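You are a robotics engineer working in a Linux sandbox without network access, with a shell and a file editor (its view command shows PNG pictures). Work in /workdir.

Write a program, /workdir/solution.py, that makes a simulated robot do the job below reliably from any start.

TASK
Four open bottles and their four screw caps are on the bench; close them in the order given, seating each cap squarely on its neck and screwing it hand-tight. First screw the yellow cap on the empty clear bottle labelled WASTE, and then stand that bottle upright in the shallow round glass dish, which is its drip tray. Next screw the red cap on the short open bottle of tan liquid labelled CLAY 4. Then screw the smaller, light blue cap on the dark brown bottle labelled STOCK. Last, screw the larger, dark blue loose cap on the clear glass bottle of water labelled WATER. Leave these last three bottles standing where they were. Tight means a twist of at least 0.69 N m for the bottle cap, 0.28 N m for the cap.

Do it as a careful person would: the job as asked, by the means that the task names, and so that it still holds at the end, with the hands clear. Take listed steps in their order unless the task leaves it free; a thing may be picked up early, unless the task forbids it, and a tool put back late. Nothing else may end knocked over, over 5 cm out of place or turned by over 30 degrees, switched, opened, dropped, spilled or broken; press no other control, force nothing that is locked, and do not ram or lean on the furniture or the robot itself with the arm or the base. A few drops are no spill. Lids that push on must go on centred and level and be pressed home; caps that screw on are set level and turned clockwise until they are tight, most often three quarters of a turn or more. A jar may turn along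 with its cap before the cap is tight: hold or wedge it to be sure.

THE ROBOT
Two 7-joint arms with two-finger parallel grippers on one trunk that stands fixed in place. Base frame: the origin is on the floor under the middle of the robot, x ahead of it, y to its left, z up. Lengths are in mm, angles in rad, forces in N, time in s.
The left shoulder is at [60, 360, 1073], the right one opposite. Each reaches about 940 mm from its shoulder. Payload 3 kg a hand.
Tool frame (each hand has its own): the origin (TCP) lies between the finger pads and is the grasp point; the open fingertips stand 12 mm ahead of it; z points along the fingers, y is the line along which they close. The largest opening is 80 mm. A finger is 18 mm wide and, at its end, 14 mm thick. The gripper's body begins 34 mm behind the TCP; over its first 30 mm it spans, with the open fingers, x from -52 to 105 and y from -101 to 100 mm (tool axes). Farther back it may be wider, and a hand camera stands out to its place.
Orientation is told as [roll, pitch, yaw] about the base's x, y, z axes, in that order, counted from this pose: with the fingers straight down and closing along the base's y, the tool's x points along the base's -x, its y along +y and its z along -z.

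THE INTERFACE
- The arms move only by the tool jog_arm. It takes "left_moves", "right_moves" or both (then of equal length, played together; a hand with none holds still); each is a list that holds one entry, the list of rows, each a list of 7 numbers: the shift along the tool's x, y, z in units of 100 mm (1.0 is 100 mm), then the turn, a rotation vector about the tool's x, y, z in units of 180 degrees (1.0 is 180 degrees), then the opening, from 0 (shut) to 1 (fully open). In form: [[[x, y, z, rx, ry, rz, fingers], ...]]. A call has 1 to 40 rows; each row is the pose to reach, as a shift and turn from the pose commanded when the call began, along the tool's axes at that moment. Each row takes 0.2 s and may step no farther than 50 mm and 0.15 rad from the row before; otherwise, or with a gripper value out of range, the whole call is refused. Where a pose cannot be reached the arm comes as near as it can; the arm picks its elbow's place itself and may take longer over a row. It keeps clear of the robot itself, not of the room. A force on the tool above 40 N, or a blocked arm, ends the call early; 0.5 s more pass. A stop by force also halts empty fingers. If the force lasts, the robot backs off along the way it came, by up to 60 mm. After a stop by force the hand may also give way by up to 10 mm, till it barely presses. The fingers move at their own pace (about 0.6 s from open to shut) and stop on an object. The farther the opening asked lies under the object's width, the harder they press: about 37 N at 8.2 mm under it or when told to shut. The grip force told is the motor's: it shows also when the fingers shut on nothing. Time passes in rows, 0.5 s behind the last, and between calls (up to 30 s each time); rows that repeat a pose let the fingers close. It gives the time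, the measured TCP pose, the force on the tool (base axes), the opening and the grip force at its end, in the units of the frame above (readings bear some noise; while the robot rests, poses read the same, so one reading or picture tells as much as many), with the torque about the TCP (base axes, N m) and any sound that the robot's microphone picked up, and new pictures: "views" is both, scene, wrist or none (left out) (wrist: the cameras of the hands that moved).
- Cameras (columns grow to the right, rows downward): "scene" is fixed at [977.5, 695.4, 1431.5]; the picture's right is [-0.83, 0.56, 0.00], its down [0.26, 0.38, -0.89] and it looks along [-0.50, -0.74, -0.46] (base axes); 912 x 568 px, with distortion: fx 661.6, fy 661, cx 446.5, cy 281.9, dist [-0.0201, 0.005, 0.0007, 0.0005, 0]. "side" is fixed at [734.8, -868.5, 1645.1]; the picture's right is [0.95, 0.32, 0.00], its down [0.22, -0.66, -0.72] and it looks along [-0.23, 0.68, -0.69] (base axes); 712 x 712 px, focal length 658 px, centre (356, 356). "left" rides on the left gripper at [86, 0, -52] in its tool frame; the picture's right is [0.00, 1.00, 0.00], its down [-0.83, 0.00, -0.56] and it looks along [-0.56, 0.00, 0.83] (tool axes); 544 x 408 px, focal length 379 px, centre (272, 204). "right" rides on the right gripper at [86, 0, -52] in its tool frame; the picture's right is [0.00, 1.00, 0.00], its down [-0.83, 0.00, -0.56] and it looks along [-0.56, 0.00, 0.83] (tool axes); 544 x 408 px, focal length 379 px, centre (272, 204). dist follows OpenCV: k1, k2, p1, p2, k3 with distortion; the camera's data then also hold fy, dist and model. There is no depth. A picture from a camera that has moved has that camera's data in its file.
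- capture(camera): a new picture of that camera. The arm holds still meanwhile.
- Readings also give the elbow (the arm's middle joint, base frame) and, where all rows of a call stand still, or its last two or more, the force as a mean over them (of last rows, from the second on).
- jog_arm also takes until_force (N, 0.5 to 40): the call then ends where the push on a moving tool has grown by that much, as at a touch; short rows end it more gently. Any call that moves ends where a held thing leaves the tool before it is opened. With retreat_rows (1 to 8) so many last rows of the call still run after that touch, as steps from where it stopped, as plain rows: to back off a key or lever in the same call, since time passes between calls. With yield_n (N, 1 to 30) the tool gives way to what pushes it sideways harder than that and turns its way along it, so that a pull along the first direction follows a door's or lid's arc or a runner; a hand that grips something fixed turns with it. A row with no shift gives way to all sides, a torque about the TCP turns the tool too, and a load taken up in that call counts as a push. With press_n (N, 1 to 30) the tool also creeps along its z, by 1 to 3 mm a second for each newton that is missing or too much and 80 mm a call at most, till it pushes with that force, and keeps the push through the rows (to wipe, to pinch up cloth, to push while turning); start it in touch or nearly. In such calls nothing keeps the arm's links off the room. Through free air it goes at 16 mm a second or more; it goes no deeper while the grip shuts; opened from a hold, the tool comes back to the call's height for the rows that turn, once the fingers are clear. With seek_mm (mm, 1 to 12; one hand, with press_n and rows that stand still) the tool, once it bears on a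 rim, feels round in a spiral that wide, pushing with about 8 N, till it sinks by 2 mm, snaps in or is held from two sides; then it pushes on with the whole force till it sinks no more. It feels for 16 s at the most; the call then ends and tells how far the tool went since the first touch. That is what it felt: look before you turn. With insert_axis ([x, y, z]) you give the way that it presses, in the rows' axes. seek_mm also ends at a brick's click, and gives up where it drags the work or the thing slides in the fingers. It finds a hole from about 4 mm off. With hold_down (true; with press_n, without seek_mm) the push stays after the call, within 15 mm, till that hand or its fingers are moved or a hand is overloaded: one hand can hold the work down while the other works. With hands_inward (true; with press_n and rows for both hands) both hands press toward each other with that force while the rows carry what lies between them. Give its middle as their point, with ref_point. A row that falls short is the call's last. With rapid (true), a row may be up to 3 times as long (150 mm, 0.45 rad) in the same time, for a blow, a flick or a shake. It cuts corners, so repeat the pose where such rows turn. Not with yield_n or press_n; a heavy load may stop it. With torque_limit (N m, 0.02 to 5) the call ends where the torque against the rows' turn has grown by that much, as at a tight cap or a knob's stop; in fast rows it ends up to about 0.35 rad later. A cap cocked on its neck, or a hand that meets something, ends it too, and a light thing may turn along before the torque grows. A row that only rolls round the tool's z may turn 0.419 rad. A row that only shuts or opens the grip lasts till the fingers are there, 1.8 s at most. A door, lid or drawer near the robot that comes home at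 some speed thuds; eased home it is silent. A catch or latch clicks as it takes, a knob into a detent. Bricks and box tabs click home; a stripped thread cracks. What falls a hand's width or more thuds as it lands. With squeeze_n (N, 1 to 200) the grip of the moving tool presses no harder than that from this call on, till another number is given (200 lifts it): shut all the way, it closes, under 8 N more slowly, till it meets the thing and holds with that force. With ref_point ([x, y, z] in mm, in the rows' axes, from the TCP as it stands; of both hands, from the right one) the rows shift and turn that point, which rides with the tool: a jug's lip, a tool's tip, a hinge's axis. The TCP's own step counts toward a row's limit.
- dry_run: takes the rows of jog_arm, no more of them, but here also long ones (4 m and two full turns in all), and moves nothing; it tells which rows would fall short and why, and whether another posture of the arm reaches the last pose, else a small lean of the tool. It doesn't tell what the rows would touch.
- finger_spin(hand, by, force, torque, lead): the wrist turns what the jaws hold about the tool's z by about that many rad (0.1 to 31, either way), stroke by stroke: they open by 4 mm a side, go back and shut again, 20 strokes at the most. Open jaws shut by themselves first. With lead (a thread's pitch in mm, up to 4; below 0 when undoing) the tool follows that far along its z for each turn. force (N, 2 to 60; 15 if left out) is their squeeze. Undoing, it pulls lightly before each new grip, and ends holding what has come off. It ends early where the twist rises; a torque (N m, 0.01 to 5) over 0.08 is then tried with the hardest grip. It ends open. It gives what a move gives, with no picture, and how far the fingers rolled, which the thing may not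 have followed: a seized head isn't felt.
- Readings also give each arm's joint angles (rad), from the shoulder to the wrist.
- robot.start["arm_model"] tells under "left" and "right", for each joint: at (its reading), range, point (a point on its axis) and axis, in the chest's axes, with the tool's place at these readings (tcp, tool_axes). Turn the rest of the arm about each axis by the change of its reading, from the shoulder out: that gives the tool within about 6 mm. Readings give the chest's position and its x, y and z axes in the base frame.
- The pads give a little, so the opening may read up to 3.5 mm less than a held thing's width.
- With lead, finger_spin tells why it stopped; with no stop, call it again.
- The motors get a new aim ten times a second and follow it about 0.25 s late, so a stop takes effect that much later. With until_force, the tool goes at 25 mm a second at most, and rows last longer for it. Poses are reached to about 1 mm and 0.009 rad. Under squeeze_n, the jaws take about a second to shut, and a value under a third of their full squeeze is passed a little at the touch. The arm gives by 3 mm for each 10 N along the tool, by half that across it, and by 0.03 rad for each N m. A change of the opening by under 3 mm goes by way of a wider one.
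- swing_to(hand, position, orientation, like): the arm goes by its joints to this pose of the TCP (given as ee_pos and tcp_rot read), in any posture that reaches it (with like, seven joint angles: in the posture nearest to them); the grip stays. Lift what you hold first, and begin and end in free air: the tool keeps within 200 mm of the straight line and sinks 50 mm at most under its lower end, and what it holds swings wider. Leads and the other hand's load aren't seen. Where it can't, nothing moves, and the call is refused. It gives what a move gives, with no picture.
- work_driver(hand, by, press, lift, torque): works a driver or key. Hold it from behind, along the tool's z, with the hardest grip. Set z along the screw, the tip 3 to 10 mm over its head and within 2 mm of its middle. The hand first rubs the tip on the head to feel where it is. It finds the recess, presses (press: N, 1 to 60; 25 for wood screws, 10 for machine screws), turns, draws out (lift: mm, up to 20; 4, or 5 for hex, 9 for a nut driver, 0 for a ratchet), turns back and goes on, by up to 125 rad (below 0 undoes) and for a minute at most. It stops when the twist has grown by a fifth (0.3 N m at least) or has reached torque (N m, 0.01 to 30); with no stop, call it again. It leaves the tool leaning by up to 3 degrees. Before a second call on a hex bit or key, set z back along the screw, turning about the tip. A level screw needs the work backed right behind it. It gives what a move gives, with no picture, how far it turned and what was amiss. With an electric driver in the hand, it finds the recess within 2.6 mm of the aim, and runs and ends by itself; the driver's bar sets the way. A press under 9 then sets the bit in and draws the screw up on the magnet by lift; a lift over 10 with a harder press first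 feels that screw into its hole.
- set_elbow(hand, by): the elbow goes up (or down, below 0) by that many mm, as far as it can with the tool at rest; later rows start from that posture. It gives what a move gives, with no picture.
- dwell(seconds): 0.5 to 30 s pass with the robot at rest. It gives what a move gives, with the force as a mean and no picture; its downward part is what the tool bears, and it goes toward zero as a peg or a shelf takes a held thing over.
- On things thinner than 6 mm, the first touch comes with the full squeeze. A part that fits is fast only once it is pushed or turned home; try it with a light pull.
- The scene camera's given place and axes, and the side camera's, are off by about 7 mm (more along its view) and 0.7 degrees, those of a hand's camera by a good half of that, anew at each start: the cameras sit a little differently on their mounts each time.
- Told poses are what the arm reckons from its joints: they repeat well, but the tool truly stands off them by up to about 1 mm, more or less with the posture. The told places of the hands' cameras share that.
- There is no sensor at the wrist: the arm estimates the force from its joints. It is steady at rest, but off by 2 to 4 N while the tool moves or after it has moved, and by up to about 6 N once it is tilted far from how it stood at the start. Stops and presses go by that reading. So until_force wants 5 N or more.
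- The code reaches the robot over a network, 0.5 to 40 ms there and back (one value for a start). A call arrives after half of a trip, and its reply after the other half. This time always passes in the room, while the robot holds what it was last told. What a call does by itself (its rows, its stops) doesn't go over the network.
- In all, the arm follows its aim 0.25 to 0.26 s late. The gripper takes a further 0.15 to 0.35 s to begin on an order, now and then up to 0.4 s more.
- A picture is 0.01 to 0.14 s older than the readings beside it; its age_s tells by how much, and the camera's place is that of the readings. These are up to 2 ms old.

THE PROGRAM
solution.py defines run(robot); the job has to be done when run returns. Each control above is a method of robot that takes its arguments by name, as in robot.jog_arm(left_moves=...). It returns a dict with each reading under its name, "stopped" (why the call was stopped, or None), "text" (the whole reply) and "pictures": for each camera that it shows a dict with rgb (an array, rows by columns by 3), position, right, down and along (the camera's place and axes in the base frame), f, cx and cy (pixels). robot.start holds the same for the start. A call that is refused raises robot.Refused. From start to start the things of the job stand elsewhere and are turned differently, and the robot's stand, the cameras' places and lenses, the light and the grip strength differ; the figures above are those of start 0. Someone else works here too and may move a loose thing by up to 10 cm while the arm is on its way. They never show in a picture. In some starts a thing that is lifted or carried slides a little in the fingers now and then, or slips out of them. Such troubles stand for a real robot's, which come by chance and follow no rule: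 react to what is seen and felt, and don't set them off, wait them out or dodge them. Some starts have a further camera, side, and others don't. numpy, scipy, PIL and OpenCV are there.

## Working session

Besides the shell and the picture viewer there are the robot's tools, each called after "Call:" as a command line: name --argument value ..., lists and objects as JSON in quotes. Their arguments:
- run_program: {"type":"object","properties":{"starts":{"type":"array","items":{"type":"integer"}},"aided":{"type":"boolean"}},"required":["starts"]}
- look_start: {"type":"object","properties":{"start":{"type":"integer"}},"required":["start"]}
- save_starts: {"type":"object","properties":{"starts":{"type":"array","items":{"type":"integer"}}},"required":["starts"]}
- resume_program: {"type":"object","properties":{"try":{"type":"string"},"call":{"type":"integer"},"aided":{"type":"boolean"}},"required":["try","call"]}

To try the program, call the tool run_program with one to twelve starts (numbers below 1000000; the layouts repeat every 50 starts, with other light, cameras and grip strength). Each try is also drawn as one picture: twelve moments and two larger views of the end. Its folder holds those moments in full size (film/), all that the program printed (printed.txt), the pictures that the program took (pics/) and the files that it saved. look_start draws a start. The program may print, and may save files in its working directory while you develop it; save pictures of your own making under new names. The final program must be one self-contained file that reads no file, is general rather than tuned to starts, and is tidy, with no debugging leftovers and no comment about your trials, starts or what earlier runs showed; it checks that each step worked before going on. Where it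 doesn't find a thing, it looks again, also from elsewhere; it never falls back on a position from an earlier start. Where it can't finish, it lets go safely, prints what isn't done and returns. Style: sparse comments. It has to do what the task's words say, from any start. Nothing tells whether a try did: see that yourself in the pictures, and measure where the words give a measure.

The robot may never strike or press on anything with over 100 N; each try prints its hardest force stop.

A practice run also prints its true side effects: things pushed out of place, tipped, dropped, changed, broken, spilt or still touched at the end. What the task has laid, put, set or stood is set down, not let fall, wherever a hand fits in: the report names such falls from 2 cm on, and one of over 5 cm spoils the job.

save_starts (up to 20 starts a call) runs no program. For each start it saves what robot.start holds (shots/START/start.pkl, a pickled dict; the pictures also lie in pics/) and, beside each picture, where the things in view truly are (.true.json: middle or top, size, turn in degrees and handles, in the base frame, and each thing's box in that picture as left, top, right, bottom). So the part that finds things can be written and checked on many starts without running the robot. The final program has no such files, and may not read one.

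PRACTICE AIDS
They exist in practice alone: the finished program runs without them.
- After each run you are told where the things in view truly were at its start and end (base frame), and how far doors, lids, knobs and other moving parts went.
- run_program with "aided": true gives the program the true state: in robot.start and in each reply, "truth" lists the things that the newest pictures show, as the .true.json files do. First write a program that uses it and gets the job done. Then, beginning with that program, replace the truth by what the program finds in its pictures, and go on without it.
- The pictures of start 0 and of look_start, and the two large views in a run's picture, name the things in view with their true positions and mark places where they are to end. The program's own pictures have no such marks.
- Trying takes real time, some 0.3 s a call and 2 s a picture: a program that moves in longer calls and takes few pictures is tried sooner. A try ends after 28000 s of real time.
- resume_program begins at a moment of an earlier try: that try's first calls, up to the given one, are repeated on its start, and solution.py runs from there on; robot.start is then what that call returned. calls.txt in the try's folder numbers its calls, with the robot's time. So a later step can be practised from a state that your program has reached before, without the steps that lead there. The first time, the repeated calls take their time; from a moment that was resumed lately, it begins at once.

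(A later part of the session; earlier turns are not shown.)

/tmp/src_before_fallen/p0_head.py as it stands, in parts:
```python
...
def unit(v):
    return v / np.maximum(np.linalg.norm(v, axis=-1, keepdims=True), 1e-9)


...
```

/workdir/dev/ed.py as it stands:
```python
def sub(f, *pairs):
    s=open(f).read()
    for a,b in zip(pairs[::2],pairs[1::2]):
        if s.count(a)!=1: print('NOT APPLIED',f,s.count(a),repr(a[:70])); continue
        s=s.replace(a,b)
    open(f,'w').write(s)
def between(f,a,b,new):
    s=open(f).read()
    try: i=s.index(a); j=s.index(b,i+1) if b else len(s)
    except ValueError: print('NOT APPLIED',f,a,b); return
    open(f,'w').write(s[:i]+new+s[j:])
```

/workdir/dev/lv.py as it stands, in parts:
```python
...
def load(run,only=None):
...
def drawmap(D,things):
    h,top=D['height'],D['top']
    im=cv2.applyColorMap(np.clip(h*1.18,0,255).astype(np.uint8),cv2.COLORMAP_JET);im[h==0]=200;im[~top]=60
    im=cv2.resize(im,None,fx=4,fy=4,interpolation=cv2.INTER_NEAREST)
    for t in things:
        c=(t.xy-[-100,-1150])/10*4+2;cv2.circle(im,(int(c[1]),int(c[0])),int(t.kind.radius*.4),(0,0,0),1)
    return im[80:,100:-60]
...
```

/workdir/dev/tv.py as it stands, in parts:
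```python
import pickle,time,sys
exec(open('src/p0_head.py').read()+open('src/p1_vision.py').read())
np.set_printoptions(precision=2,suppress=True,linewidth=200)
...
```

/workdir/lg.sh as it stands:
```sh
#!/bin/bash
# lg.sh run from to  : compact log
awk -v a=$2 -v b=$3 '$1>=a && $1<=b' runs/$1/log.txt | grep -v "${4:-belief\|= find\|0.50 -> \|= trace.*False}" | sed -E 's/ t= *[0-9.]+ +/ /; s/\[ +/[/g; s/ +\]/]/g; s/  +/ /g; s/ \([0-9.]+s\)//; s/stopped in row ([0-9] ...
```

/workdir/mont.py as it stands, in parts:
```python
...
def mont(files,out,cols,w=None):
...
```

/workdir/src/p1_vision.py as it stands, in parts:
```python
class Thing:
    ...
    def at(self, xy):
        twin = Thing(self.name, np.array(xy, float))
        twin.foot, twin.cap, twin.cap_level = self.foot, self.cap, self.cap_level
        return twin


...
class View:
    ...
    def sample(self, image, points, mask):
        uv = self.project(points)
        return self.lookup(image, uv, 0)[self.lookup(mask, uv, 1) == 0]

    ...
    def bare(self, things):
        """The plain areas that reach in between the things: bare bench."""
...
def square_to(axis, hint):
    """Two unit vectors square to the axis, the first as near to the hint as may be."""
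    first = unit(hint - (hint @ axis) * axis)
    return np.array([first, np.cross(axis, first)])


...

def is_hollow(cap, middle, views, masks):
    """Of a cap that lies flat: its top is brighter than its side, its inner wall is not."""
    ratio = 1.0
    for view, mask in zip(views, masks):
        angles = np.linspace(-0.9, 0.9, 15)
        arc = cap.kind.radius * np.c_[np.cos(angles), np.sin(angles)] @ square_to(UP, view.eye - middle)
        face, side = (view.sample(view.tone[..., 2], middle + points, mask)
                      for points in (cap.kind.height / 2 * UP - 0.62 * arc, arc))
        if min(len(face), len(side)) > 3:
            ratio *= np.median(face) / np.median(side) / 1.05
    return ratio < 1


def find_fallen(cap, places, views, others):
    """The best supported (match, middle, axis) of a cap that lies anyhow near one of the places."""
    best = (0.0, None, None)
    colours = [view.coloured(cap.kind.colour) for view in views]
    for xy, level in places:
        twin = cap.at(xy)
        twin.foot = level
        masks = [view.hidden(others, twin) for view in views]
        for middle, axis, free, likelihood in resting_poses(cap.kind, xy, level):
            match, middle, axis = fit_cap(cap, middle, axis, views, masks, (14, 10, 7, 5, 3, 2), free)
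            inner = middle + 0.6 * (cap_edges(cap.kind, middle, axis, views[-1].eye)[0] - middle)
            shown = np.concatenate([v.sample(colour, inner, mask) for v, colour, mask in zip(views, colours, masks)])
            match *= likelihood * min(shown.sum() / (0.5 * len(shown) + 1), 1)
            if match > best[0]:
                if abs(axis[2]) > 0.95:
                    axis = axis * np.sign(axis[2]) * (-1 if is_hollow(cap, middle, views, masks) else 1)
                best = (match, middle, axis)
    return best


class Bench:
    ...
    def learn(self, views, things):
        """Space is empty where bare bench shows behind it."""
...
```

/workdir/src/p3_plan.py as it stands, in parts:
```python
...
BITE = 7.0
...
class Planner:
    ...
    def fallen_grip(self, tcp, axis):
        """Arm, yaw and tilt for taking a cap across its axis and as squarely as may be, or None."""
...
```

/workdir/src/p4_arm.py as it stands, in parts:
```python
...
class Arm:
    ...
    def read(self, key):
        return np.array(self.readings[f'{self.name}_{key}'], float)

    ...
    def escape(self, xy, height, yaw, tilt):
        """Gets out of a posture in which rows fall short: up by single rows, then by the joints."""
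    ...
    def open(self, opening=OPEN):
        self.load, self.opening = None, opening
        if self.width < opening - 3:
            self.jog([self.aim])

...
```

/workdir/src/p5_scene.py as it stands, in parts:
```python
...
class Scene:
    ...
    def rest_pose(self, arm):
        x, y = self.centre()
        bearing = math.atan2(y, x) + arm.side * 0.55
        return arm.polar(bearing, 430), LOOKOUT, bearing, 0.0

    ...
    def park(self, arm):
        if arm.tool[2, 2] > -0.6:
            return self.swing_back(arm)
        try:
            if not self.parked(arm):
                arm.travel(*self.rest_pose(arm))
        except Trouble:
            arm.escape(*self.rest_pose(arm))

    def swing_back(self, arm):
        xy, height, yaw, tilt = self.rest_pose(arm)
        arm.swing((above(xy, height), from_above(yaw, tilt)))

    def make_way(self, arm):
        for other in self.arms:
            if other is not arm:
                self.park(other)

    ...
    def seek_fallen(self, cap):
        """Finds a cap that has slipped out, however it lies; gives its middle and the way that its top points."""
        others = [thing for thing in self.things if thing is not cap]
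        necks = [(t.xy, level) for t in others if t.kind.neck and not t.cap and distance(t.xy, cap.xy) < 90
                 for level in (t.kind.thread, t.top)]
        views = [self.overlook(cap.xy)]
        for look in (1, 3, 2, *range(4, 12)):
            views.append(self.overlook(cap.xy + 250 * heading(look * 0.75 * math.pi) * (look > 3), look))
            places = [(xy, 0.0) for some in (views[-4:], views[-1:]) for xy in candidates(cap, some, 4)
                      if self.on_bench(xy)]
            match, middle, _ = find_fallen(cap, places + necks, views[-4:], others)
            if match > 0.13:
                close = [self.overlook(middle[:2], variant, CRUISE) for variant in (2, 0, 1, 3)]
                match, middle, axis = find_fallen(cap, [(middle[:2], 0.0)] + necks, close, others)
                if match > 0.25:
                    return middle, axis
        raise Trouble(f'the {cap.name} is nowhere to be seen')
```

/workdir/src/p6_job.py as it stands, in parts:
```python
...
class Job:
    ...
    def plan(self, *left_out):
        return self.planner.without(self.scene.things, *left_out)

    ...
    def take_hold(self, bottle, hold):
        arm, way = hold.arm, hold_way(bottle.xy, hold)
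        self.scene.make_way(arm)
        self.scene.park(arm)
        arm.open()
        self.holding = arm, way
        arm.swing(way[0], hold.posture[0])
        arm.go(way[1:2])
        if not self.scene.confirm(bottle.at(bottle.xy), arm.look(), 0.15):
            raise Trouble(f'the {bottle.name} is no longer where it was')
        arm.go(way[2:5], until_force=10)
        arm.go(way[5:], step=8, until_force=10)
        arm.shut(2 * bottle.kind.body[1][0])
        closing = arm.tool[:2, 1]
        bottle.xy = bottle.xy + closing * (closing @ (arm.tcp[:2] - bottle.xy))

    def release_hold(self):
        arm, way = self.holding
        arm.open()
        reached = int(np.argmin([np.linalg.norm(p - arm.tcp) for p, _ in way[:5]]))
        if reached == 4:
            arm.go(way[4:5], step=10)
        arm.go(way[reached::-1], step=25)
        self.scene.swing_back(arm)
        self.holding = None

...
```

Call:
run_program --starts '[1,4,7,9,25,26]' --aided true

```text
start 1: the program ran to its end; ended at 616 s after 239 calls; force stops 0; side effects: waste bottle/cap on the floor; bottle red/cap was dropped, not set down; waste bottle/cap was dropped, not set down; stock bottle/cap was dropped, not set down; picture: runs/013_start1/film.png
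truly, at the start (base frame, mm): waste bottle middle [613.0, 88.0, 970.0], turned -85.0 degrees; petri dish middle [638.0, -538.0, 907.0], turned 139.0 degrees; sample bottle middle [799.0, 155.0, 957.0], turned -99.0 degrees; lab bottle middle [686.0, -30.0, 968.0], turned -89.0 degrees; water bottle middle [725.0, -191.0, 970.0], turned 92.0 degrees; bottle cap middle [630.0, 230.0, 915.0], turned -90.0 degrees; bottle cap middle [620.0, -230.0, 913.0], turned -90.0 degrees; cap middle [620.0, -110.0, 913.0], turned -90.0 degrees; bottle cap middle [700.0, 310.0, 913.0], turned -90.0 degrees; long capillary tube middle [873.0, -396.0, 1072.0]; medium capillary tube middle [900.0, -280.0, 1072.0]; green capillary tube middle [884.0, -343.0, 1037.0]; gas manifold middle [871.0, -265.0, 994.0], turned -90.0 degrees; tube cap middle [939.0, 270.0, 966.0], turned -90.0 degrees; vial head middle [911.0, -297.0, 1000.0], turned -90.0 degrees; vial head middle [897.0, -357.0, 995.0], turned -90.0 degrees
truly, at the end (base frame, mm): waste bottle middle [613.0, 88.0, 970.0], turned -85.0 degrees; petri dish middle [638.0, -538.0, 907.0], turned 139.0 degrees; sample bottle middle [799.0, 155.0, 957.0], turned -99.0 degrees; lab bottle middle [686.0, -30.0, 968.0], turned -89.0 degrees; water bottle middle [725.0, -191.0, 970.0], turned 92.0 degrees
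truly, parts that move: centrifuge mains switch turns from -12 (shut) to 12 (open) degrees: -12 at the start, -12 to -12 on the way, -12 at the end; centrifuge stop button slides from 0 (shut) to 3 (open) mm: -0 at the start, -0 to -0 on the way, -0 at the end; centrifuge lid turns from 0 (shut) to 100 (open) degrees: -0 at the start, -0 to -0 on the way, -0 at the end; centrifuge start button slides from 0 (shut) to 3 (open) mm: -0 at the start, -0 to -0 on the way, -0 at the end; top drawer slides from 0 (shut) to 475 (open) mm: 0 at the start, 0 to 0 on the way, 0 at the end
!! 79 seek_fallen the yellow cap is nowhere to be seen
46 yellow cap high the yellow cap is nowhere to be seen
!! 103 retrieve no hand fits round the red cap
91 red cap high no hand fits round the red cap
!! 166 seek_fallen the light blue cap is nowhere to be seen
!! 210 seek_fallen the light blue cap is nowhere to be seen
118 light blue cap neck the light blue cap is nowhere to be seen
224 dark blue cap side None
All four bottles are closed.
real 660 s, cpu 68 s, calls 239, views 81

start 4: the program ran to its end; ended at 430 s after 189 calls; force stops 0; side effects: water bottle/cap was dropped, not set down; bottle red/cap was dropped, not set down; picture: runs/013_start4/film.png
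truly, at the start (base frame, mm): waste bottle middle [658.0, 177.0, 970.0], turned 102.0 degrees; petri dish middle [624.0, -310.0, 907.0], turned -105.0 degrees; sample bottle middle [787.0, 195.0, 957.0], turned 119.0 degrees; lab bottle middle [740.0, 15.0, 968.0], turned 27.0 degrees; water bottle middle [753.0, -89.0, 970.0], turned -100.0 degrees; long capillary tube middle [873.0, -346.0, 1072.0]; medium capillary tube middle [900.0, -230.0, 1072.0]; bottle cap middle [620.0, -180.0, 913.0], turned -90.0 degrees; bottle cap middle [630.0, 280.0, 915.0], turned -90.0 degrees; green capillary tube middle [884.0, -293.0, 1037.0]; gas manifold middle [871.0, -215.0, 994.0], turned -90.0 degrees; cap middle [620.0, -60.0, 913.0], turned -90.0 degrees; vial head middle [911.0, -247.0, 1000.0], turned -90.0 degrees; vial head middle [897.0, -307.0, 995.0], turned -90.0 degrees; vial head middle [919.0, -183.0, 998.0], turned -90.0 degrees; vial head middle [886.0, -368.0, 995.0], turned -90.0 degrees
truly, at the end (base frame, mm): waste bottle middle [658.0, 176.0, 970.0], turned 96.0 degrees; petri dish middle [624.0, -310.0, 907.0], turned -105.0 degrees; sample bottle middle [787.0, 195.0, 957.0], turned 119.0 degrees; lab bottle middle [740.0, 15.0, 968.0], turned 27.0 degrees; water bottle middle [753.0, -89.0, 970.0], turned -100.0 degrees
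truly, parts that move: centrifuge mains switch turns from -12 (shut) to 12 (open) degrees: -12 at the start, -12 to -12 on the way, -12 at the end; centrifuge stop button slides from 0 (shut) to 3 (open) mm: -0 at the start, -0 to -0 on the way, -0 at the end; centrifuge lid turns from 0 (shut) to 100 (open) degrees: -0 at the start, -0 to -0 on the way, -0 at the end; top drawer slides from 0 (shut) to 475 (open) mm: 0 at the start, 0 to 0 on the way, 0 at the end
49 yellow cap neck None
!! 97 retrieve no hand fits round the red cap
84 red cap high no hand fits round the red cap
112 light blue cap side None
137 dark blue cap high None
All four bottles are closed.
real 503 s, cpu 24 s, calls 189, views 57

start 7: the program ran to its end; ended at 422 s after 185 calls; force stops 0; side effects: water bottle/cap was dropped, not set down; bottle red/cap was dropped, not set down; picture: runs/013_start7/film.png
truly, at the start (base frame, mm): waste bottle middle [542.0, -36.0, 970.0], turned 178.0 degrees; petri dish middle [655.0, -507.0, 907.0], turned -177.0 degrees; sample bottle middle [632.0, 81.0, 957.0], turned -120.0 degrees; lab bottle middle [728.0, -6.0, 968.0], turned -88.0 degrees; water bottle middle [663.0, -144.0, 970.0], turned -29.0 degrees; bottle cap middle [570.0, -280.0, 913.0], turned -90.0 degrees; bottle cap middle [580.0, 180.0, 915.0], turned -90.0 degrees; cap middle [570.0, -160.0, 913.0], turned -90.0 degrees; bottle cap middle [650.0, 260.0, 913.0], turned -90.0 degrees; medium capillary tube middle [850.0, -330.0, 1072.0]; long capillary tube middle [823.0, -446.0, 1072.0]; green capillary tube middle [834.0, -393.0, 1037.0]
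truly, at the end (base frame, mm): waste bottle middle [542.0, -36.0, 970.0], turned 178.0 degrees; petri dish middle [655.0, -507.0, 907.0], turned -177.0 degrees; sample bottle middle [632.0, 81.0, 957.0], turned -120.0 degrees; lab bottle middle [726.0, -4.0, 968.0], turned -93.0 degrees; water bottle middle [663.0, -144.0, 970.0], turned -29.0 degrees
truly, parts that move: centrifuge mains switch turns from -12 (shut) to 12 (open) degrees: -12 at the start, -12 to -12 on the way, -12 at the end; centrifuge lid turns from 0 (shut) to 100 (open) degrees: -0 at the start, -0 to -0 on the way, -0 at the end; centrifuge stop button slides from 0 (shut) to 3 (open) mm: -0 at the start, -0 to -0 on the way, -0 at the end; centrifuge start button slides from 0 (shut) to 3 (open) mm: -0 at the start, -0 to -0 on the way, -0 at the end; top drawer slides from 0 (shut) to 475 (open) mm: 0 at the start, 0 to 0 on the way, 0 at the end
49 yellow cap side None
73 red cap high None
100 light blue cap neck None
170 dark blue cap high None
All four bottles are closed.
real 479 s, cpu 22 s, calls 185, views 59

start 9: the program ran to its end; ended at 437 s after 198 calls; force stops 0; side effects: water bottle/cap was dropped, not set down; waste bottle/cap was dropped, not set down; picture: runs/013_start9/film.png
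truly, at the start (base frame, mm): waste bottle middle [654.0, -19.0, 970.0], turned 142.0 degrees; petri dish middle [674.0, -568.0, 907.0], turned -172.0 degrees; sample bottle middle [643.0, 153.0, 957.0], turned -4.0 degrees; lab bottle middle [707.0, -134.0, 968.0], turned 157.0 degrees; water bottle middle [650.0, -321.0, 970.0], turned 150.0 degrees; bottle cap middle [570.0, -230.0, 913.0], turned -90.0 degrees; long capillary tube middle [823.0, -396.0, 1072.0]; cap middle [570.0, -110.0, 913.0], turned -90.0 degrees; medium capillary tube middle [850.0, -280.0, 1072.0]; green capillary tube middle [834.0, -343.0, 1037.0]; bottle cap middle [580.0, 230.0, 915.0], turned -90.0 degrees; gas manifold middle [821.0, -265.0, 994.0], turned -90.0 degrees; bottle cap middle [650.0, 310.0, 913.0], turned -90.0 degrees; vial head middle [847.0, -357.0, 995.0], turned -90.0 degrees; vial head middle [861.0, -297.0, 1000.0], turned -90.0 degrees; vial head middle [836.0, -418.0, 995.0], turned -90.0 degrees
truly, at the end (base frame, mm): waste bottle middle [654.0, -19.0, 970.0], turned 142.0 degrees; petri dish middle [674.0, -568.0, 907.0], turned -172.0 degrees; sample bottle middle [643.0, 153.0, 957.0], turned -4.0 degrees; lab bottle middle [704.0, -136.0, 968.0], turned 154.0 degrees; water bottle middle [650.0, -321.0, 970.0], turned 150.0 degrees
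truly, parts that move: centrifuge mains switch turns from -12 (shut) to 12 (open) degrees: -12 at the start, -12 to -12 on the way, -12 at the end; centrifuge stop button slides from 0 (shut) to 3 (open) mm: -0 at the start, -0 to -0 on the way, -0 at the end; centrifuge start button slides from 0 (shut) to 3 (open) mm: -0 at the start, -0 to -0 on the way, -0 at the end; centrifuge lid turns from 0 (shut) to 100 (open) degrees: -0 at the start, -0 to -0 on the way, -0 at the end; top drawer slides from 0 (shut) to 475 (open) mm: 0 at the start, 0 to 0 on the way, 0 at the end
49 yellow cap high None
75 red cap side None
137 light blue cap neck None
!! 195 retrieve no hand fits round the dark blue cap
181 dark blue cap high no hand fits round the dark blue cap
All four bottles are closed.
real 522 s, cpu 22 s, calls 198, views 58

start 25: the program ran to its end; ended at 468 s after 224 calls; force stops 0; side effects: water bottle tipped; spilled 95 ml or g; water bottle was pushed out of place; waste bottle/cap was dropped, not set down; bottle red/cap was dropped, not set down; something was spilt; picture: runs/013_start25/film.png
truly, at the start (base frame, mm): waste bottle middle [680.0, 134.0, 970.0], turned -87.0 degrees; petri dish middle [715.0, -480.0, 907.0], turned 60.0 degrees; sample bottle middle [789.0, 118.0, 957.0], turned 93.0 degrees; lab bottle middle [741.0, -30.0, 968.0], turned -13.0 degrees; water bottle middle [720.0, -261.0, 970.0], turned -103.0 degrees; bottle cap middle [620.0, -230.0, 913.0], turned -90.0 degrees; medium capillary tube middle [900.0, -279.0, 1072.0]; cap middle [620.0, -110.0, 913.0], turned -90.0 degrees; long capillary tube middle [873.0, -396.0, 1072.0]; bottle cap middle [630.0, 230.0, 915.0], turned -90.0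 degrees; green capillary tube middle [884.0, -343.0, 1037.0]; gas manifold middle [872.0, -265.0, 994.0], turned -90.0 degrees; bottle cap middle [700.0, 310.0, 913.0], turned -90.0 degrees; vial head middle [911.0, -296.0, 1000.0], turned -90.0 degrees; vial head middle [897.0, -357.0, 995.0], turned -90.0 degrees; vial head middle [919.0, -233.0, 998.0], turned -90.0 degrees
truly, at the end (base frame, mm): waste bottle middle [680.0, 134.0, 970.0], turned -87.0 degrees; petri dish middle [715.0, -480.0, 907.0], turned 60.0 degrees; sample bottle middle [789.0, 118.0, 957.0], turned 93.0 degrees; lab bottle middle [742.0, -30.0, 968.0], turned -23.0 degrees; water bottle middle [710.0, -366.0, 935.0], turned -1.0 degrees
truly, parts that move: centrifuge mains switch turns from -12 (shut) to 12 (open) degrees: -12 at the start, -12 to -12 on the way, -12 at the end; centrifuge stop button slides from 0 (shut) to 3 (open) mm: -0 at the start, -0 to -0 on the way, -0 at the end; centrifuge start button slides from 0 (shut) to 3 (open) mm: -0 at the start, -0 to -0 on the way, -0 at the end; top drawer slides from 0 (shut) to 475 (open) mm: 0 at the start, 0 to 0 on the way, 0 at the end; centrifuge lid turns from 0 (shut) to 100 (open) degrees: -0 at the start, -0 to -0 on the way, -0 at the end
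!! 59 retrieve no hand fits round the yellow cap
47 yellow cap high no hand fits round the yellow cap
!! 84 retrieve no hand fits round the red cap
71 red cap high no hand fits round the red cap
100 light blue cap neck None
210 dark blue cap side None
All four bottles are closed.
real 589 s, cpu 24 s, calls 224, views 60

start 26: the program ran to its end; ended at 404 s after 182 calls; force stops 0; side effects: waste bottle/cap was dropped, not set down; bottle red/cap was dropped, not set down; picture: runs/013_start26/film.png
truly, at the start (base frame, mm): waste bottle middle [610.0, 23.0, 970.0], turned 69.0 degrees; petri dish middle [734.0, -612.0, 907.0], turned -119.0 degrees; sample bottle middle [777.0, 38.0, 957.0], turned -102.0 degrees; lab bottle middle [728.0, -104.0, 968.0], turned -54.0 degrees; water bottle middle [750.0, -261.0, 970.0], turned -67.0 degrees; bottle cap middle [630.0, 180.0, 915.0], turned -90.0 degrees; bottle cap middle [620.0, -280.0, 913.0], turned -90.0 degrees; bottle cap middle [700.0, 260.0, 913.0], turned -90.0 degrees; cap middle [620.0, -160.0, 913.0], turned -90.0 degrees; long capillary tube middle [873.0, -446.0, 1072.0]; medium capillary tube middle [900.0, -330.0, 1072.0]; green capillary tube middle [884.0, -393.0, 1037.0]; gas manifold middle [871.0, -315.0, 994.0], turned -90.0 degrees; vial head middle [910.0, -347.0, 1000.0], turned -90.0 degrees; vial head middle [897.0, -407.0, 995.0], turned -90.0 degrees; vial head middle [919.0, -283.0, 998.0], turned -90.0 degrees
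truly, at the end (base frame, mm): waste bottle middle [610.0, 23.0, 970.0], turned 69.0 degrees; petri dish middle [734.0, -612.0, 907.0], turned -119.0 degrees; sample bottle middle [777.0, 38.0, 957.0], turned -102.0 degrees; lab bottle middle [727.0, -103.0, 968.0], turned -60.0 degrees; water bottle middle [750.0, -261.0, 970.0], turned -67.0 degrees
truly, parts that move: centrifuge mains switch turns from -12 (shut) to 12 (open) degrees: -12 at the start, -12 to -12 on the way, -12 at the end; centrifuge stop button slides from 0 (shut) to 3 (open) mm: -0 at the start, -0 to -0 on the way, -0 at the end; centrifuge lid turns from 0 (shut) to 100 (open) degrees: -0 at the start, -0 to -0 on the way, -0 at the end; top drawer slides from 0 (shut) to 475 (open) mm: 0 at the start, 0 to 0 on the way, 0 at the end
!! 60 retrieve no hand fits round the yellow cap
47 yellow cap high no hand fits round the yellow cap
72 red cap high None
99 light blue cap neck None
143 dark blue cap side None
All four bottles are closed.
real 435 s, cpu 24 s, calls 182, views 58
```

```bash
cd /workdir; for s in 1 4 7 9 25 26; do echo "== $s"; grep -h "= seek_fallen\|= fallen_grip\|>> turn_over\|TROUBLE\|start_in_place\|>> start_thread" runs/013_start$s/log.txt | sed -E 's/ t= *[0-9.]+ +/ /; s/\[ +/[/g; s/ +\]/]/g; s/  +/ /g; s/@\[[^]]*\]\^[0-9.-]*//' | cut -c1-140; done; OMP_NUM_THREADS=1 python3 dev/fc.py 013 | cut -c10-150
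```

```text
== 1
 79 !! TROUBLE seek_fallen Trouble('the yellow cap is nowhere to be seen')
103 = seek_fallen red cap -> ([749.05 222.7 927.54], [0.66 -0.75 0.]) 
103 !! TROUBLE retrieve Trouble('no hand fits round the red cap')
166 !! TROUBLE seek_fallen Trouble('the light blue cap is nowhere to be seen')
210 !! TROUBLE seek_fallen Trouble('the light blue cap is nowhere to be seen')
237 = seek_fallen dark blue cap -> ([665.28 -225.6 913.], [0. 0. 1.]) 
== 4
 63 = seek_fallen yellow cap -> ([658.19 176.05 1034.], [0. -0. 1.]) 
 63 >> start_in_place yellow cap WASTE bottle@[658.17 176.24]^0.0
 69 >> start_thread Stroke(left tilt 0 83..-217) yellow cap WASTE bottle@[658.17 176.24]^0.0
 97 = seek_fallen red cap -> ([791.1 416.44 915.5], [-0. -0. -1.]) 
 97 !! TROUBLE retrieve Trouble('no hand fits round the red cap')
124 = seek_fallen light blue cap -> ([701.81 -60.48 913.], [0. -0. 1.]) 
151 = seek_fallen dark blue cap -> ([694.06 -259.15 913.], [-0. -0. -1.]) 
151 = fallen_grip [694.06 -259.15 919.] [0. 0. 1.] -> (right, -0.02, -0.49) 
156 >> turn_over right
187 = seek_fallen dark blue cap -> ([620.71 -160.16 913.], [0. -0. 1.]) 
== 7
 61 = seek_fallen yellow cap -> ([723.13 242.77 913.], [0. -0. 1.]) 
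 85 = seek_fallen red cap -> ([639.68 149.88 915.5], [0. 0. 1.]) 
116 = seek_fallen light blue cap -> ([735.96 -2.26 1040.25], [-0.46 -0.25 -0.85]) 
116 = fallen_grip [738.33 -0.97 1044.57] [0.46 0.25 0.85] -> (right, 0.50, -0.17) 
140 = seek_fallen light blue cap -> ([563.16 -130.37 913.], [0. -0. 1.]) 
151 >> start_thread Stroke(right tilt 0 88..-72) light blue cap STOCK bottle@[727.43 -5.76]^0.0
183 = seek_fallen dark blue cap -> ([655.67 -206.83 913.], [0. -0. 1.]) 
== 9
 61 = seek_fallen yellow cap -> ([622.92 70.71 913.], [0. -0. 1.]) 
 87 = seek_fallen red cap -> ([586.2 248.73 915.5], [0. 0. -1.]) 
 87 = fallen_grip [586.2 248.73 924.] [-0. -0. 1.] -> (left, -0.21, 0.00) 
 92 >> turn_over left
121 = seek_fallen red cap -> ([559.43 200.18 915.5], [0. -0. 1.]) 
158 = seek_fallen light blue cap -> ([707.77 -135.25 1033.4], [0. 0. 1.]) 
158 >> start_in_place light blue cap STOCK bottle@[706.85 -134.59]^0.0
164 >> start_thread Stroke(right tilt 0 219..-81) light blue cap STOCK bottle@[706.85 -134.59]^0.0
195 = seek_fallen dark blue cap -> ([723.28 -348.89 913.], [-0. 0. -1.]) 
195 !! TROUBLE retrieve Trouble('no hand fits round the dark blue cap')
== 25
 59 = seek_fallen yellow cap -> ([735.1 177.92 913.], [0. -0. -1.]) 
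 59 !! TROUBLE retrieve Trouble('no hand fits round the yellow cap')
 84 = seek_fallen red cap -> ([816.4 329.4 926.65], [-0.17 0.99 0.]) 
 84 !! TROUBLE retrieve Trouble('no hand fits round the red cap')
119 = seek_fallen light blue cap -> ([742.13 -27.63 1042.34], [0.04 0.25 0.97]) 
119 = fallen_grip [742.37 -26.2 1047.97] [0.04 0.25 0.97] -> (left, -1.73, -0.49) 
145 = seek_fallen light blue cap -> ([650.94 -38.65 913.], [0. -0. 1.]) 
189 >> start_thread Stroke(right tilt 0 86..-74) light blue cap STOCK bottle@[741.93 -31.77]^0.0
222 = seek_fallen dark blue cap -> ([686.57 -204.56 913.], [0. 0. 1.]) 
== 26
 60 = seek_fallen yellow cap -> ([806.04 261.44 913.], [0. 0. -1.]) 
 60 !! TROUBLE retrieve Trouble('no hand fits round the yellow cap')
 85 = seek_fallen red cap -> ([689.57 209.7 915.5], [0. -0. 1.]) 
118 = seek_fallen light blue cap -> ([728.74 -104.66 1033.4], [0. 0. 1.]) 
118 >> start_in_place light blue cap STOCK bottle@[728.18 -104.11]^0.0
123 >> start_thread Stroke(right tilt 0 221..-79) light blue cap STOCK bottle@[728.18 -104.11]^0.0
155 = seek_fallen dark blue cap -> ([686.95 -257.2 929.78], [-0.72 0.2 0.66]) 
155 = fallen_grip [684.08 -256.4 932.41] [-0.72 0.2 0.66] -> (right, -0.27, -0.58) 
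179 = seek_fallen dark blue cap -> ([651.28 -251.56 913.], [0. -0. 1.]) 
1 red cap 103 [749.05 222.7  927.54] [ 0.66 -0.75  0.  ] ([748.0, 223.0, 927.0], [748.0, 223.0, 927.0], 90, -139.0)
1 dark blue cap 237 [ 665.28 -225.6   913.  ] [0. 0. 1.] ([666.0, -225.0, 913.0], [666.0, -225.0, 913.0], 0, 111.0)
25 yellow cap 59 [735.1  177.92 913.  ] [ 0. -0. -1.] ([735.0, 177.0, 913.0], [735.0, 177.0, 913.0], 180, -78.0)
25 red cap 84 [816.4  329.4  926.65] [-0.17  0.99  0.  ] ([816.0, 329.0, 927.0], [816.0, 329.0, 927.0], 90, -170.0)
25 light blue cap 119 [ 742.13  -27.63 1042.34] [0.04 0.25 0.97] ([741.0, -27.0, 1043.0], [741.0, -27.0, 1043.0], 15, -27.0)
25 light blue cap 145 [650.94 -38.65 913.  ] [ 0. -0.  1.] ([651.0, -39.0, 913.0], [651.0, -39.0, 913.0], 0, 37.0)
25 dark blue cap 222 [ 686.57 -204.56  913.  ] [0. 0. 1.] ([687.0, -204.0, 913.0], [687.0, -204.0, 913.0], 0, 132.0)
26 yellow cap 60 [806.04 261.44 913.  ] [ 0.  0. -1.] ([806.0, 261.0, 913.0], [806.0, 261.0, 913.0], 180, -52.0)
26 red cap 85 [689.57 209.7  915.5 ] [ 0. -0.  1.] ([690.0, 209.0, 915.0], [690.0, 209.0, 915.0], 0, -90.0)
26 light blue cap 118 [ 728.74 -104.66 1033.4 ] [0. 0. 1.] ([728.0, -104.0, 1033.0], [728.0, -104.0, 1033.0], 0, -28.0)
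26 dark blue cap 155 [ 686.95 -257.2   929.78] [-0.72  0.2   0.66] ([687.0, -257.0, 930.0], [687.0, -257.0, 930.0], 48, 93.0)
26 dark blue cap 179 [ 651.28 -251.56  913.  ] [ 0. -0.  1.] ([651.0, -251.0, 913.0], [651.0, -251.0, 913.0], 0, -112.0)
4 yellow cap 63 [ 658.19  176.05 1034.  ] [ 0. -0.  1.] ([658.0, 177.0, 1034.0], [658.0, 177.0, 1034.0], 0, -39.0)
4 red cap 97 [791.1  416.44 915.5 ] [-0. -0. -1.] ([791.0, 417.0, 915.0], [791.0, 417.0, 915.0], 180, -167.0)
4 light blue cap 124 [701.81 -60.48 913.  ] [ 0. -0.  1.] ([702.0, -60.0, 913.0], [702.0, -60.0, 913.0], 0, 80.0)
4 dark blue cap 151 [ 694.06 -259.15  913.  ] [-0. -0. -1.] ([695.0, -258.0, 913.0], [695.0, -258.0, 913.0], 180, 47.0)
4 dark blue cap 187 [ 620.71 -160.16  913.  ] [ 0. -0.  1.] ([621.0, -159.0, 913.0], [621.0, -159.0, 913.0], 0, 19.0)
7 yellow cap 61 [723.13 242.77 913.  ] [ 0. -0.  1.] ([723.0, 244.0, 913.0], [723.0, 244.0, 913.0], 0, 88.0)
7 red cap 85 [639.68 149.88 915.5 ] [0. 0. 1.] ([640.0, 151.0, 915.0], [640.0, 151.0, 915.0], 0, -95.0)
7 light blue cap 116 [ 735.96   -2.26 1040.25] [-0.46 -0.25 -0.85] ([737.0, -1.0, 1041.0], [737.0, -1.0, 1041.0], 35, 29.0)
7 light blue cap 140 [ 563.16 -130.37  913.  ] [ 0. -0.  1.] ([563.0, -130.0, 913.0], [563.0, -130.0, 913.0], 0, 68.0)
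7 dark blue cap 183 [ 655.67 -206.83  913.  ] [ 0. -0.  1.] ([656.0, -207.0, 913.0], [656.0, -207.0, 913.0], 0, -85.0)
9 yellow cap 61 [622.92  70.71 913.  ] [ 0. -0.  1.] ([623.0, 70.0, 913.0], [623.0, 70.0, 913.0], 0, -64.0)
9 red cap 87 [586.2  248.73 915.5 ] [ 0.  0. -1.] ([587.0, 249.0, 915.0], [587.0, 249.0, 915.0], 180, 80.0)
9 red cap 121 [559.43 200.18 915.5 ] [ 0. -0.  1.] ([558.0, 201.0, 915.0], [558.0, 201.0, 915.0], 0, -171.0)
9 light blue cap 158 [ 707.77 -135.25 1033.4 ] [0. 0. 1.] ([707.0, -134.0, 1033.0], [707.0, -134.0, 1033.0], 0, -37.0)
9 dark blue cap 195 [ 723.28 -348.89  913.  ] [-0.  0. -1.] ([723.0, -348.0, 913.0], [723.0, -348.0, 913.0], 180, -99.0)
```

View /workdir/runs/013_start25/film.png

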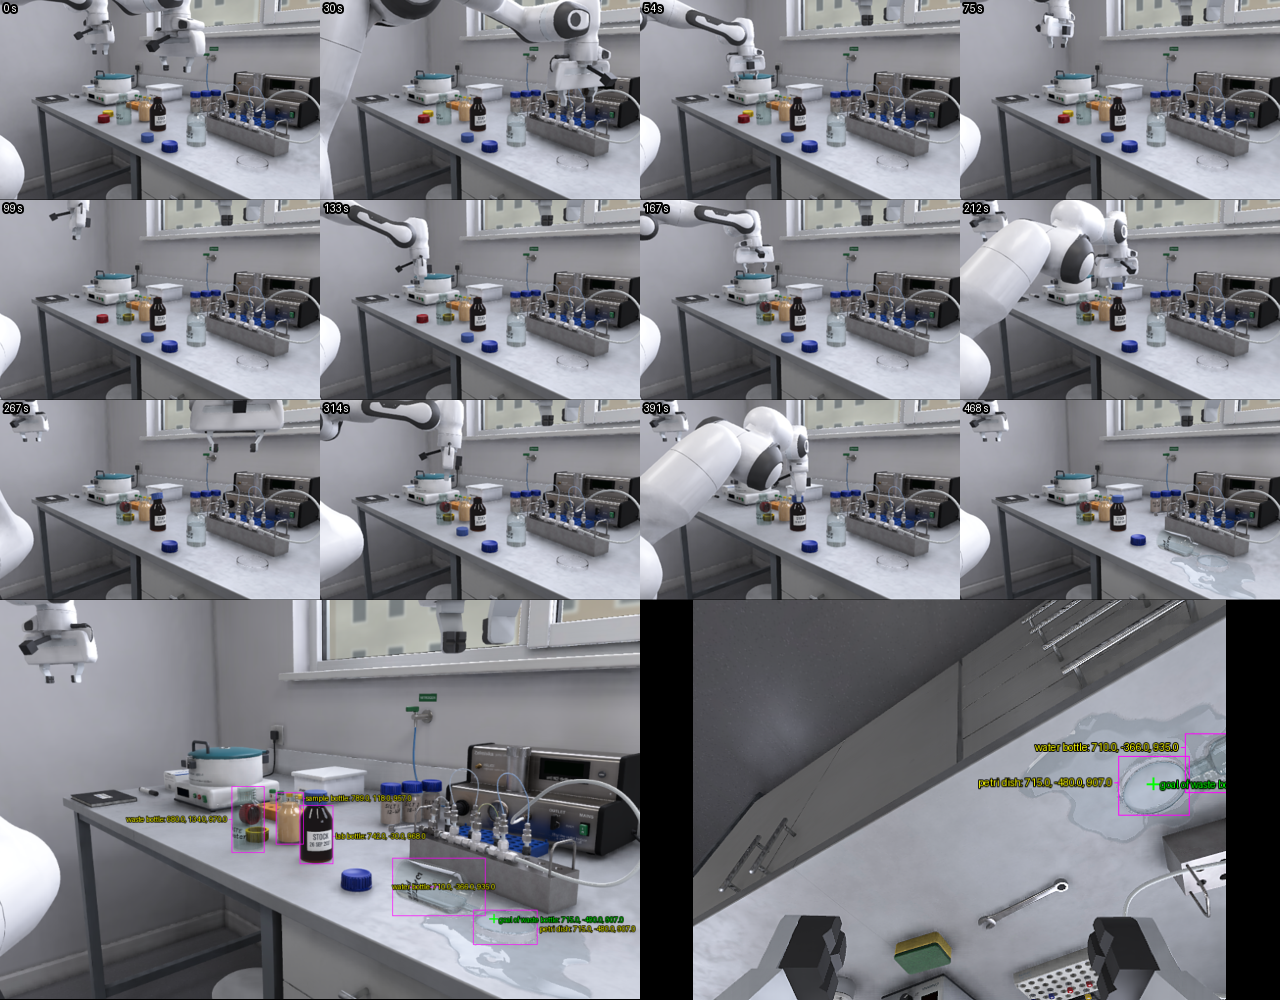

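```bash
cd /workdir && W=170 ./lg.sh 013_start25 200 212 | grep -v ">> \|confirm"; cat > dev/fg.py <<'EOF'
exec(open('dev/lv.py').read().split("if __name__")[0])
class R: start=pickle.load(open('shots/0/start.pkl','rb'))
ims=[]
for run,n,name,mid,ax in [('013_start1',103,'red cap',[749,222.7,927.5],[.66,-.75,0]),('013_start4',97,'red cap',[791,416,915.5],[0,0,1]),('013_start9',195,'dark blue cap',[723,-349,913],[0,0,1]),
  ('013_start25',59,'yellow cap',[735,178,913],[0,0,1]),('013_start25',84,'red cap',[816,329,927],[-.17,.99,0]),('013_start26',60,'yellow cap',[806,261,913],[0,0,1])]:
    V,D=load(run,[n]);v=V[n];job=Job(R);b=job.scene.bench;b.top,b.height=D['top'],D['height'];job.scene.things=list(v.T.values());cap=v.T[name];mid=np.array(mid,float);ax=unit(np.array(ax,float));cap.xy=mid[:2]
    tcp=mid+ax*ax[2]*(cap.kind.height/2-BITE)
    g=job.plan(cap).fallen_grip(tcp,ax);h=b.height;b.height=0*h;g2=job.plan(cap).fallen_grip(tcp,ax);b.height=h
    print(run,name,g and g[1:],g2 and g2[1:])
    ims+=[v.bgr,cv2.resize(drawmap(D,job.scene.things)[130:-30,150:-130],(544,204))]
mont.mont([np.vstack(ims[i:i+2]) for i in range(0,12,2)],'v/m.png',3,500)
EOF
OMP_NUM_THREADS=1 python3 dev/fg.py; grep -h "TRUE cap" runs/013_start1/log.txt | tail -2; grep -h "find_fallen light" runs/013_start1/log.txt | head -5 | cut -c1-150
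```

```text
200 r 10 p=[619.6 -228.1 1084.9] r=[-0.2 0.2 -56.9] F=[0.7 0.9 1.2] M=[-0.32 0.15 0.06] w=72.2 g=0.1
201 r 2 view p=[619.6 -228.2 1084.7] r=[-0.1 0.2 -56.8] F=[0.8 1.1 1.1] M=[-0.35 0.24 -0.04] w=72.2 g=0.1
202 r 4 uf9 p=[618.6 -228.4 919.1] r=[-0.2 0.2 -56.8] F=[-0.8 0.6 0.8] M=[-0.25 -0.04 0.06] w=72.2 g=0.1
203 r 1 uf9 p=[619.5 -230.5 919.5] r=[0.3 0.3 -56.8] F=[-0.9 0.4 1.] M=[-0.23 0.07 0.04] w=72.2 g=0.0
204 r 1 {'squeeze_n': 200.0} p=[619.6 -230.4 919.3] r=[0.3 0.4 -56.8] F=[-0.8 1.2 0.5] M=[-0.33 0.12 0.05] w=54.2 g=29.7
205 r 25 p=[633.5 -218.3 1134.8] r=[-0.2 36.1 106.1] F=[-1.4 -0.8 1.2] M=[-0.13 0. 0.1] w=53.8 g=29.5
206 r 11 p=[639.3 -210.7 1085.1] r=[-0.4 54.7 -174.1] F=[1.7 1.6 4.2] M=[-0.4 0.57 -0.07] w=53.4 g=28.1
207 r 3 p=[640.3 -210.3 954.6] r=[-0.3 54.7 -174.1] F=[0.5 1.7 2.8] M=[-0.56 0.43 -0.12] w=53.4 g=28.1
208 r 1 p=[640.5 -210.5 954.7] r=[-0.3 54.7 -174.2] F=[0.7 2. 2.5] M=[-0.58 0.4 -0.15] w=80.0 g=0.0
209 r 6 p=[639.6 -211.7 1085.] r=[-0.3 54.5 -174.2] F=[0.1 1.2 1.2] M=[-0.41 0.21 -0.12] w=72.2 g=0.0
210 swi r 0 p=[416.6 -598.9 1290.5] r=[-0.1 -0.1 -33.7] F=[-0.9 -0.3 -0.4] M=[-0.27 -0.04 -0.01] w=72.2 g=0.0
211 r 9 p=[526.8 -242.5 1290.8] r=[0.3 7. 14.1] F=[-0.3 0.2 -0.2] M=[-0.21 0.01 0.05] w=72.2 g=0.0
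212 r 2 view p=[526.7 -242.6 1290.8] r=[0.3 7. 14.1] F=[-0.2 0.2 -0.2] M=[-0.23 0.02 0.02] w=72.2 g=0.0
212 TRUE water bottle (710.0, -366.0, 935.0) -1.0 90 [899.0, 971.0]
212 TRUE bottle cap (687.0, -204.0, 913.0) 132.0 0 [900.0, 926.0]
013_start1 red cap None (np.float64(-0.8491414759301354), np.float64(-0.17453292519943295))
013_start4 red cap None (np.float64(0.07661788699235499), np.float64(0.0))
013_start9 dark blue cap None (np.float64(0.3658226429251915), np.float64(0.17453292519943295))
013_start25 yellow cap None None
013_start25 red cap None (np.float64(-1.4007377052028407), np.float64(-0.5759586531581288))
013_start26 yellow cap None (np.float64(-0.13180188565633094), np.float64(0.0))
  7 t=  11.3         TRUE cap (620.0, -110.0, 913.0) -90.0 0 [900.0, 926.0]
114 t= 278.6         TRUE cap (687.0, -29.0, 1084.0) -16.0 0 [1071.0, 1098.0]
127 t= 303.7   = find_fallen light blue cap@[687.81 -28.55]^0.0 -> (0.10, [ 614.56 -231.79  913.  ], [-0. -0.  1.]) 
129 t= 309.1   = find_fallen light blue cap@[687.81 -28.55]^0.0 -> (0.10, [ 614.56 -231.79  913.  ], [-0. -0.  1.]) 
132 t= 318.9   = find_fallen light blue cap@[687.81 -28.55]^0.0 -> (0.09, [ 614.3  -230.56  922.15], [0.13 0.12 0.98]) 
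135 t= 329.6   = find_fallen light blue cap@[687.81 -28.55]^0.0 -> (0.04, [ 614.42 -221.36  920.97], [ 0.19 -0.98 -0.  ]) 
139 t= 340.5   = find_fallen light blue cap@[687.81 -28.55]^0.0 -> (0.01, [ 627.72 -244.8   913.  ], [ 0. -0.  1.]) 
```

View /workdir/v/m.png

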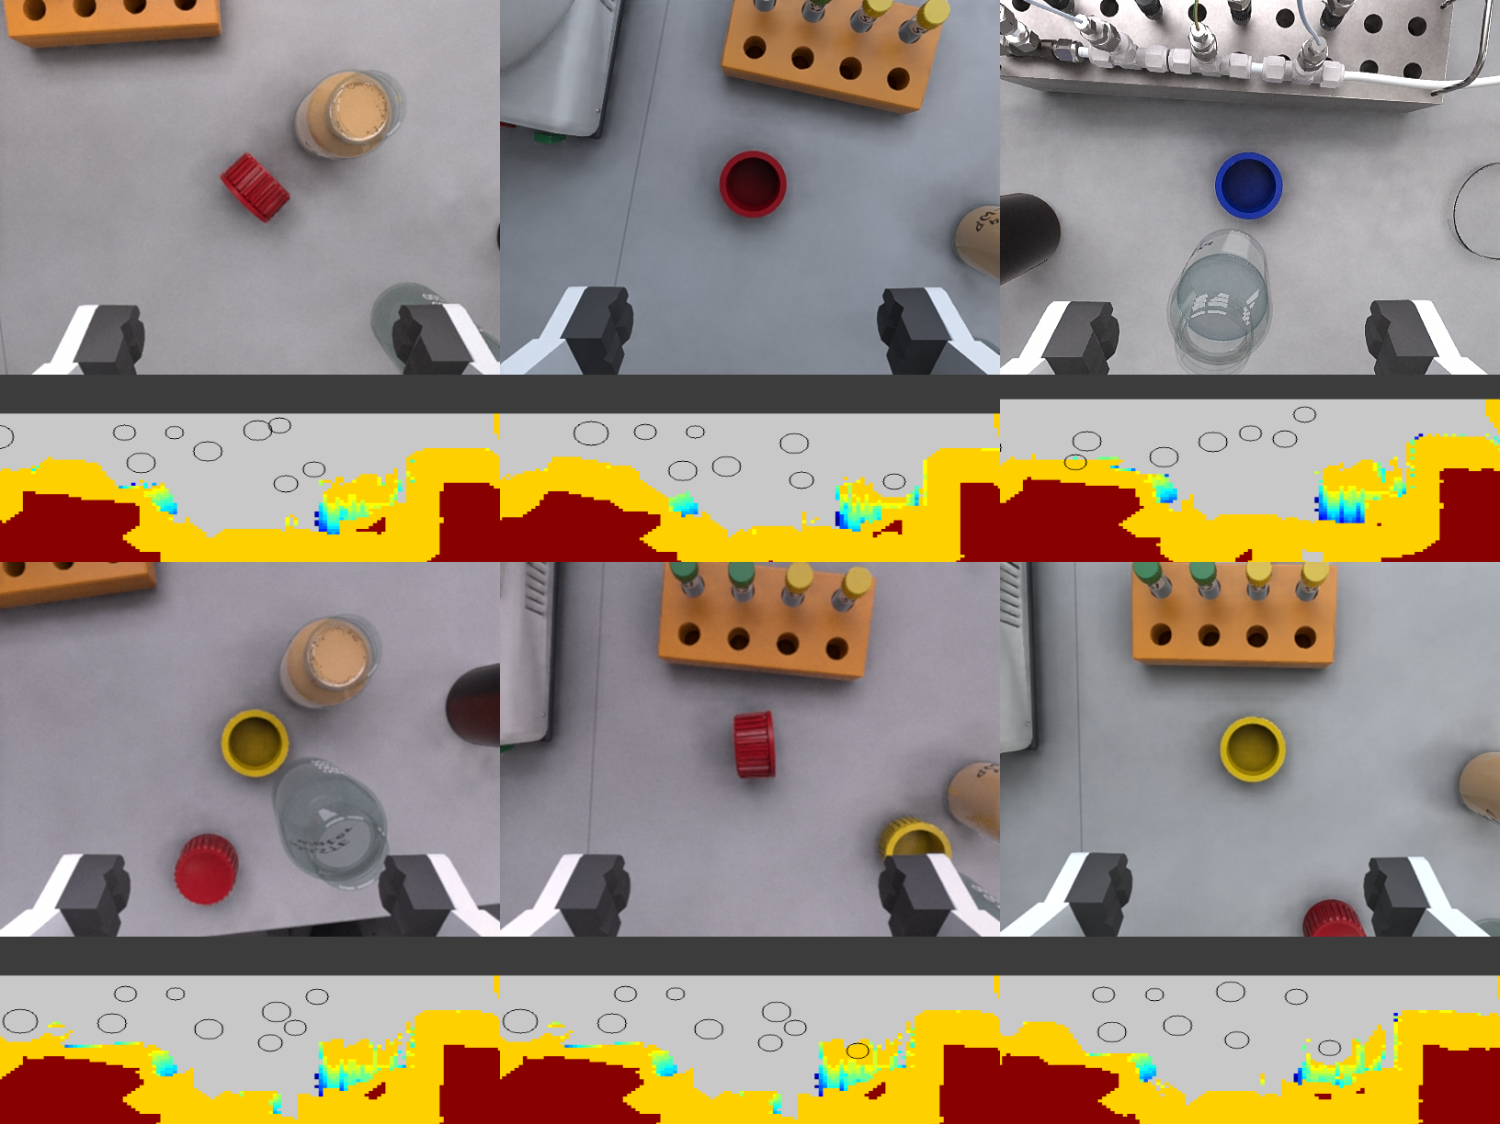

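```bash
cd /workdir && python3 - <<'EOF'
exec(open('dev/ed.py').read())
between('src/p5_scene.py','    def swing_back','    def make_way','')
sub('src/p5_scene.py','return self.swing_back(arm)','return arm.escape(*self.rest_pose(arm))',
'''                if match > 0.25:
''','''                if match > 0.25:
                    self.bench.learn(views + close, others + [cap.at(middle[:2])])
''')
sub('src/p6_job.py','self.scene.swing_back(arm)','self.scene.park(arm)')
between('src/p1_vision.py','def is_hollow','def find_fallen','''def is_hollow(cap, middle, upward, views, masks):
    """Whether a cap's upper end is the open one: a top is brighter than the cap's side, an inner wall is not."""
    ratio, angles = 1.0, np.linspace(-0.9, 0.9, 15)
    for view, mask in zip(views, masks):
        arc = cap.kind.radius * np.c_[np.cos(angles), np.sin(angles)] @ square_to(upward, view.eye - middle)
        face, side = (view.sample(view.tone[..., 2], middle + points, mask)
                      for points in (cap.kind.height / 2 * upward - 0.62 * arc, arc))
        if min(len(face), len(side)) > 3:
            ratio *= np.median(face) / np.median(side) / 1.05
    return ratio < 1


''')
sub('src/p1_vision.py','''                if abs(axis[2]) > 0.95:
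                    axis = axis * np.sign(axis[2]) * (-1 if is_hollow(cap, middle, views, masks) else 1)
''','''                if abs(axis[2]) > 0.75:
                    upward = axis * np.sign(axis[2])
                    axis = -upward if is_hollow(cap, middle, upward, views, masks) else upward
''')
sub('dev/fg.py','V,D=load(run,[n]);','V,D=load(run,range(n-12,n+1));','    g=job.plan(cap)','''    V0,_=load(run,range(40));b.learn(list(V0.values()),list(list(V0.values())[-1].T.values()));b.learn(list(V.values()),job.scene.things)
    g=job.plan(cap)''','ims+=[v.bgr,','ims+=[np.where(v.bare(job.scene.things)[...,None],v.bgr//2+np.uint8([0,90,0]),v.bgr),')
EOF
OMP_NUM_THREADS=1 python3 dev/fg.py
```

```text
013_start1 red cap (np.float64(-0.8491414759301354), np.float64(-0.5759586531581288)) (np.float64(-0.8491414759301354), np.float64(-0.17453292519943295))
013_start4 red cap (np.float64(-2.5413759909991396), np.float64(0.7853981633974483)) (np.float64(0.07661788699235499), np.float64(0.0))
013_start9 dark blue cap None (np.float64(0.3658226429251915), np.float64(0.17453292519943295))
013_start25 yellow cap None None
013_start25 red cap None (np.float64(-1.4007377052028407), np.float64(-0.5759586531581288))
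013_start26 yellow cap (np.float64(0.21726396474253495), np.float64(-0.17453292519943295)) (np.float64(-0.13180188565633094), np.float64(0.0))
```

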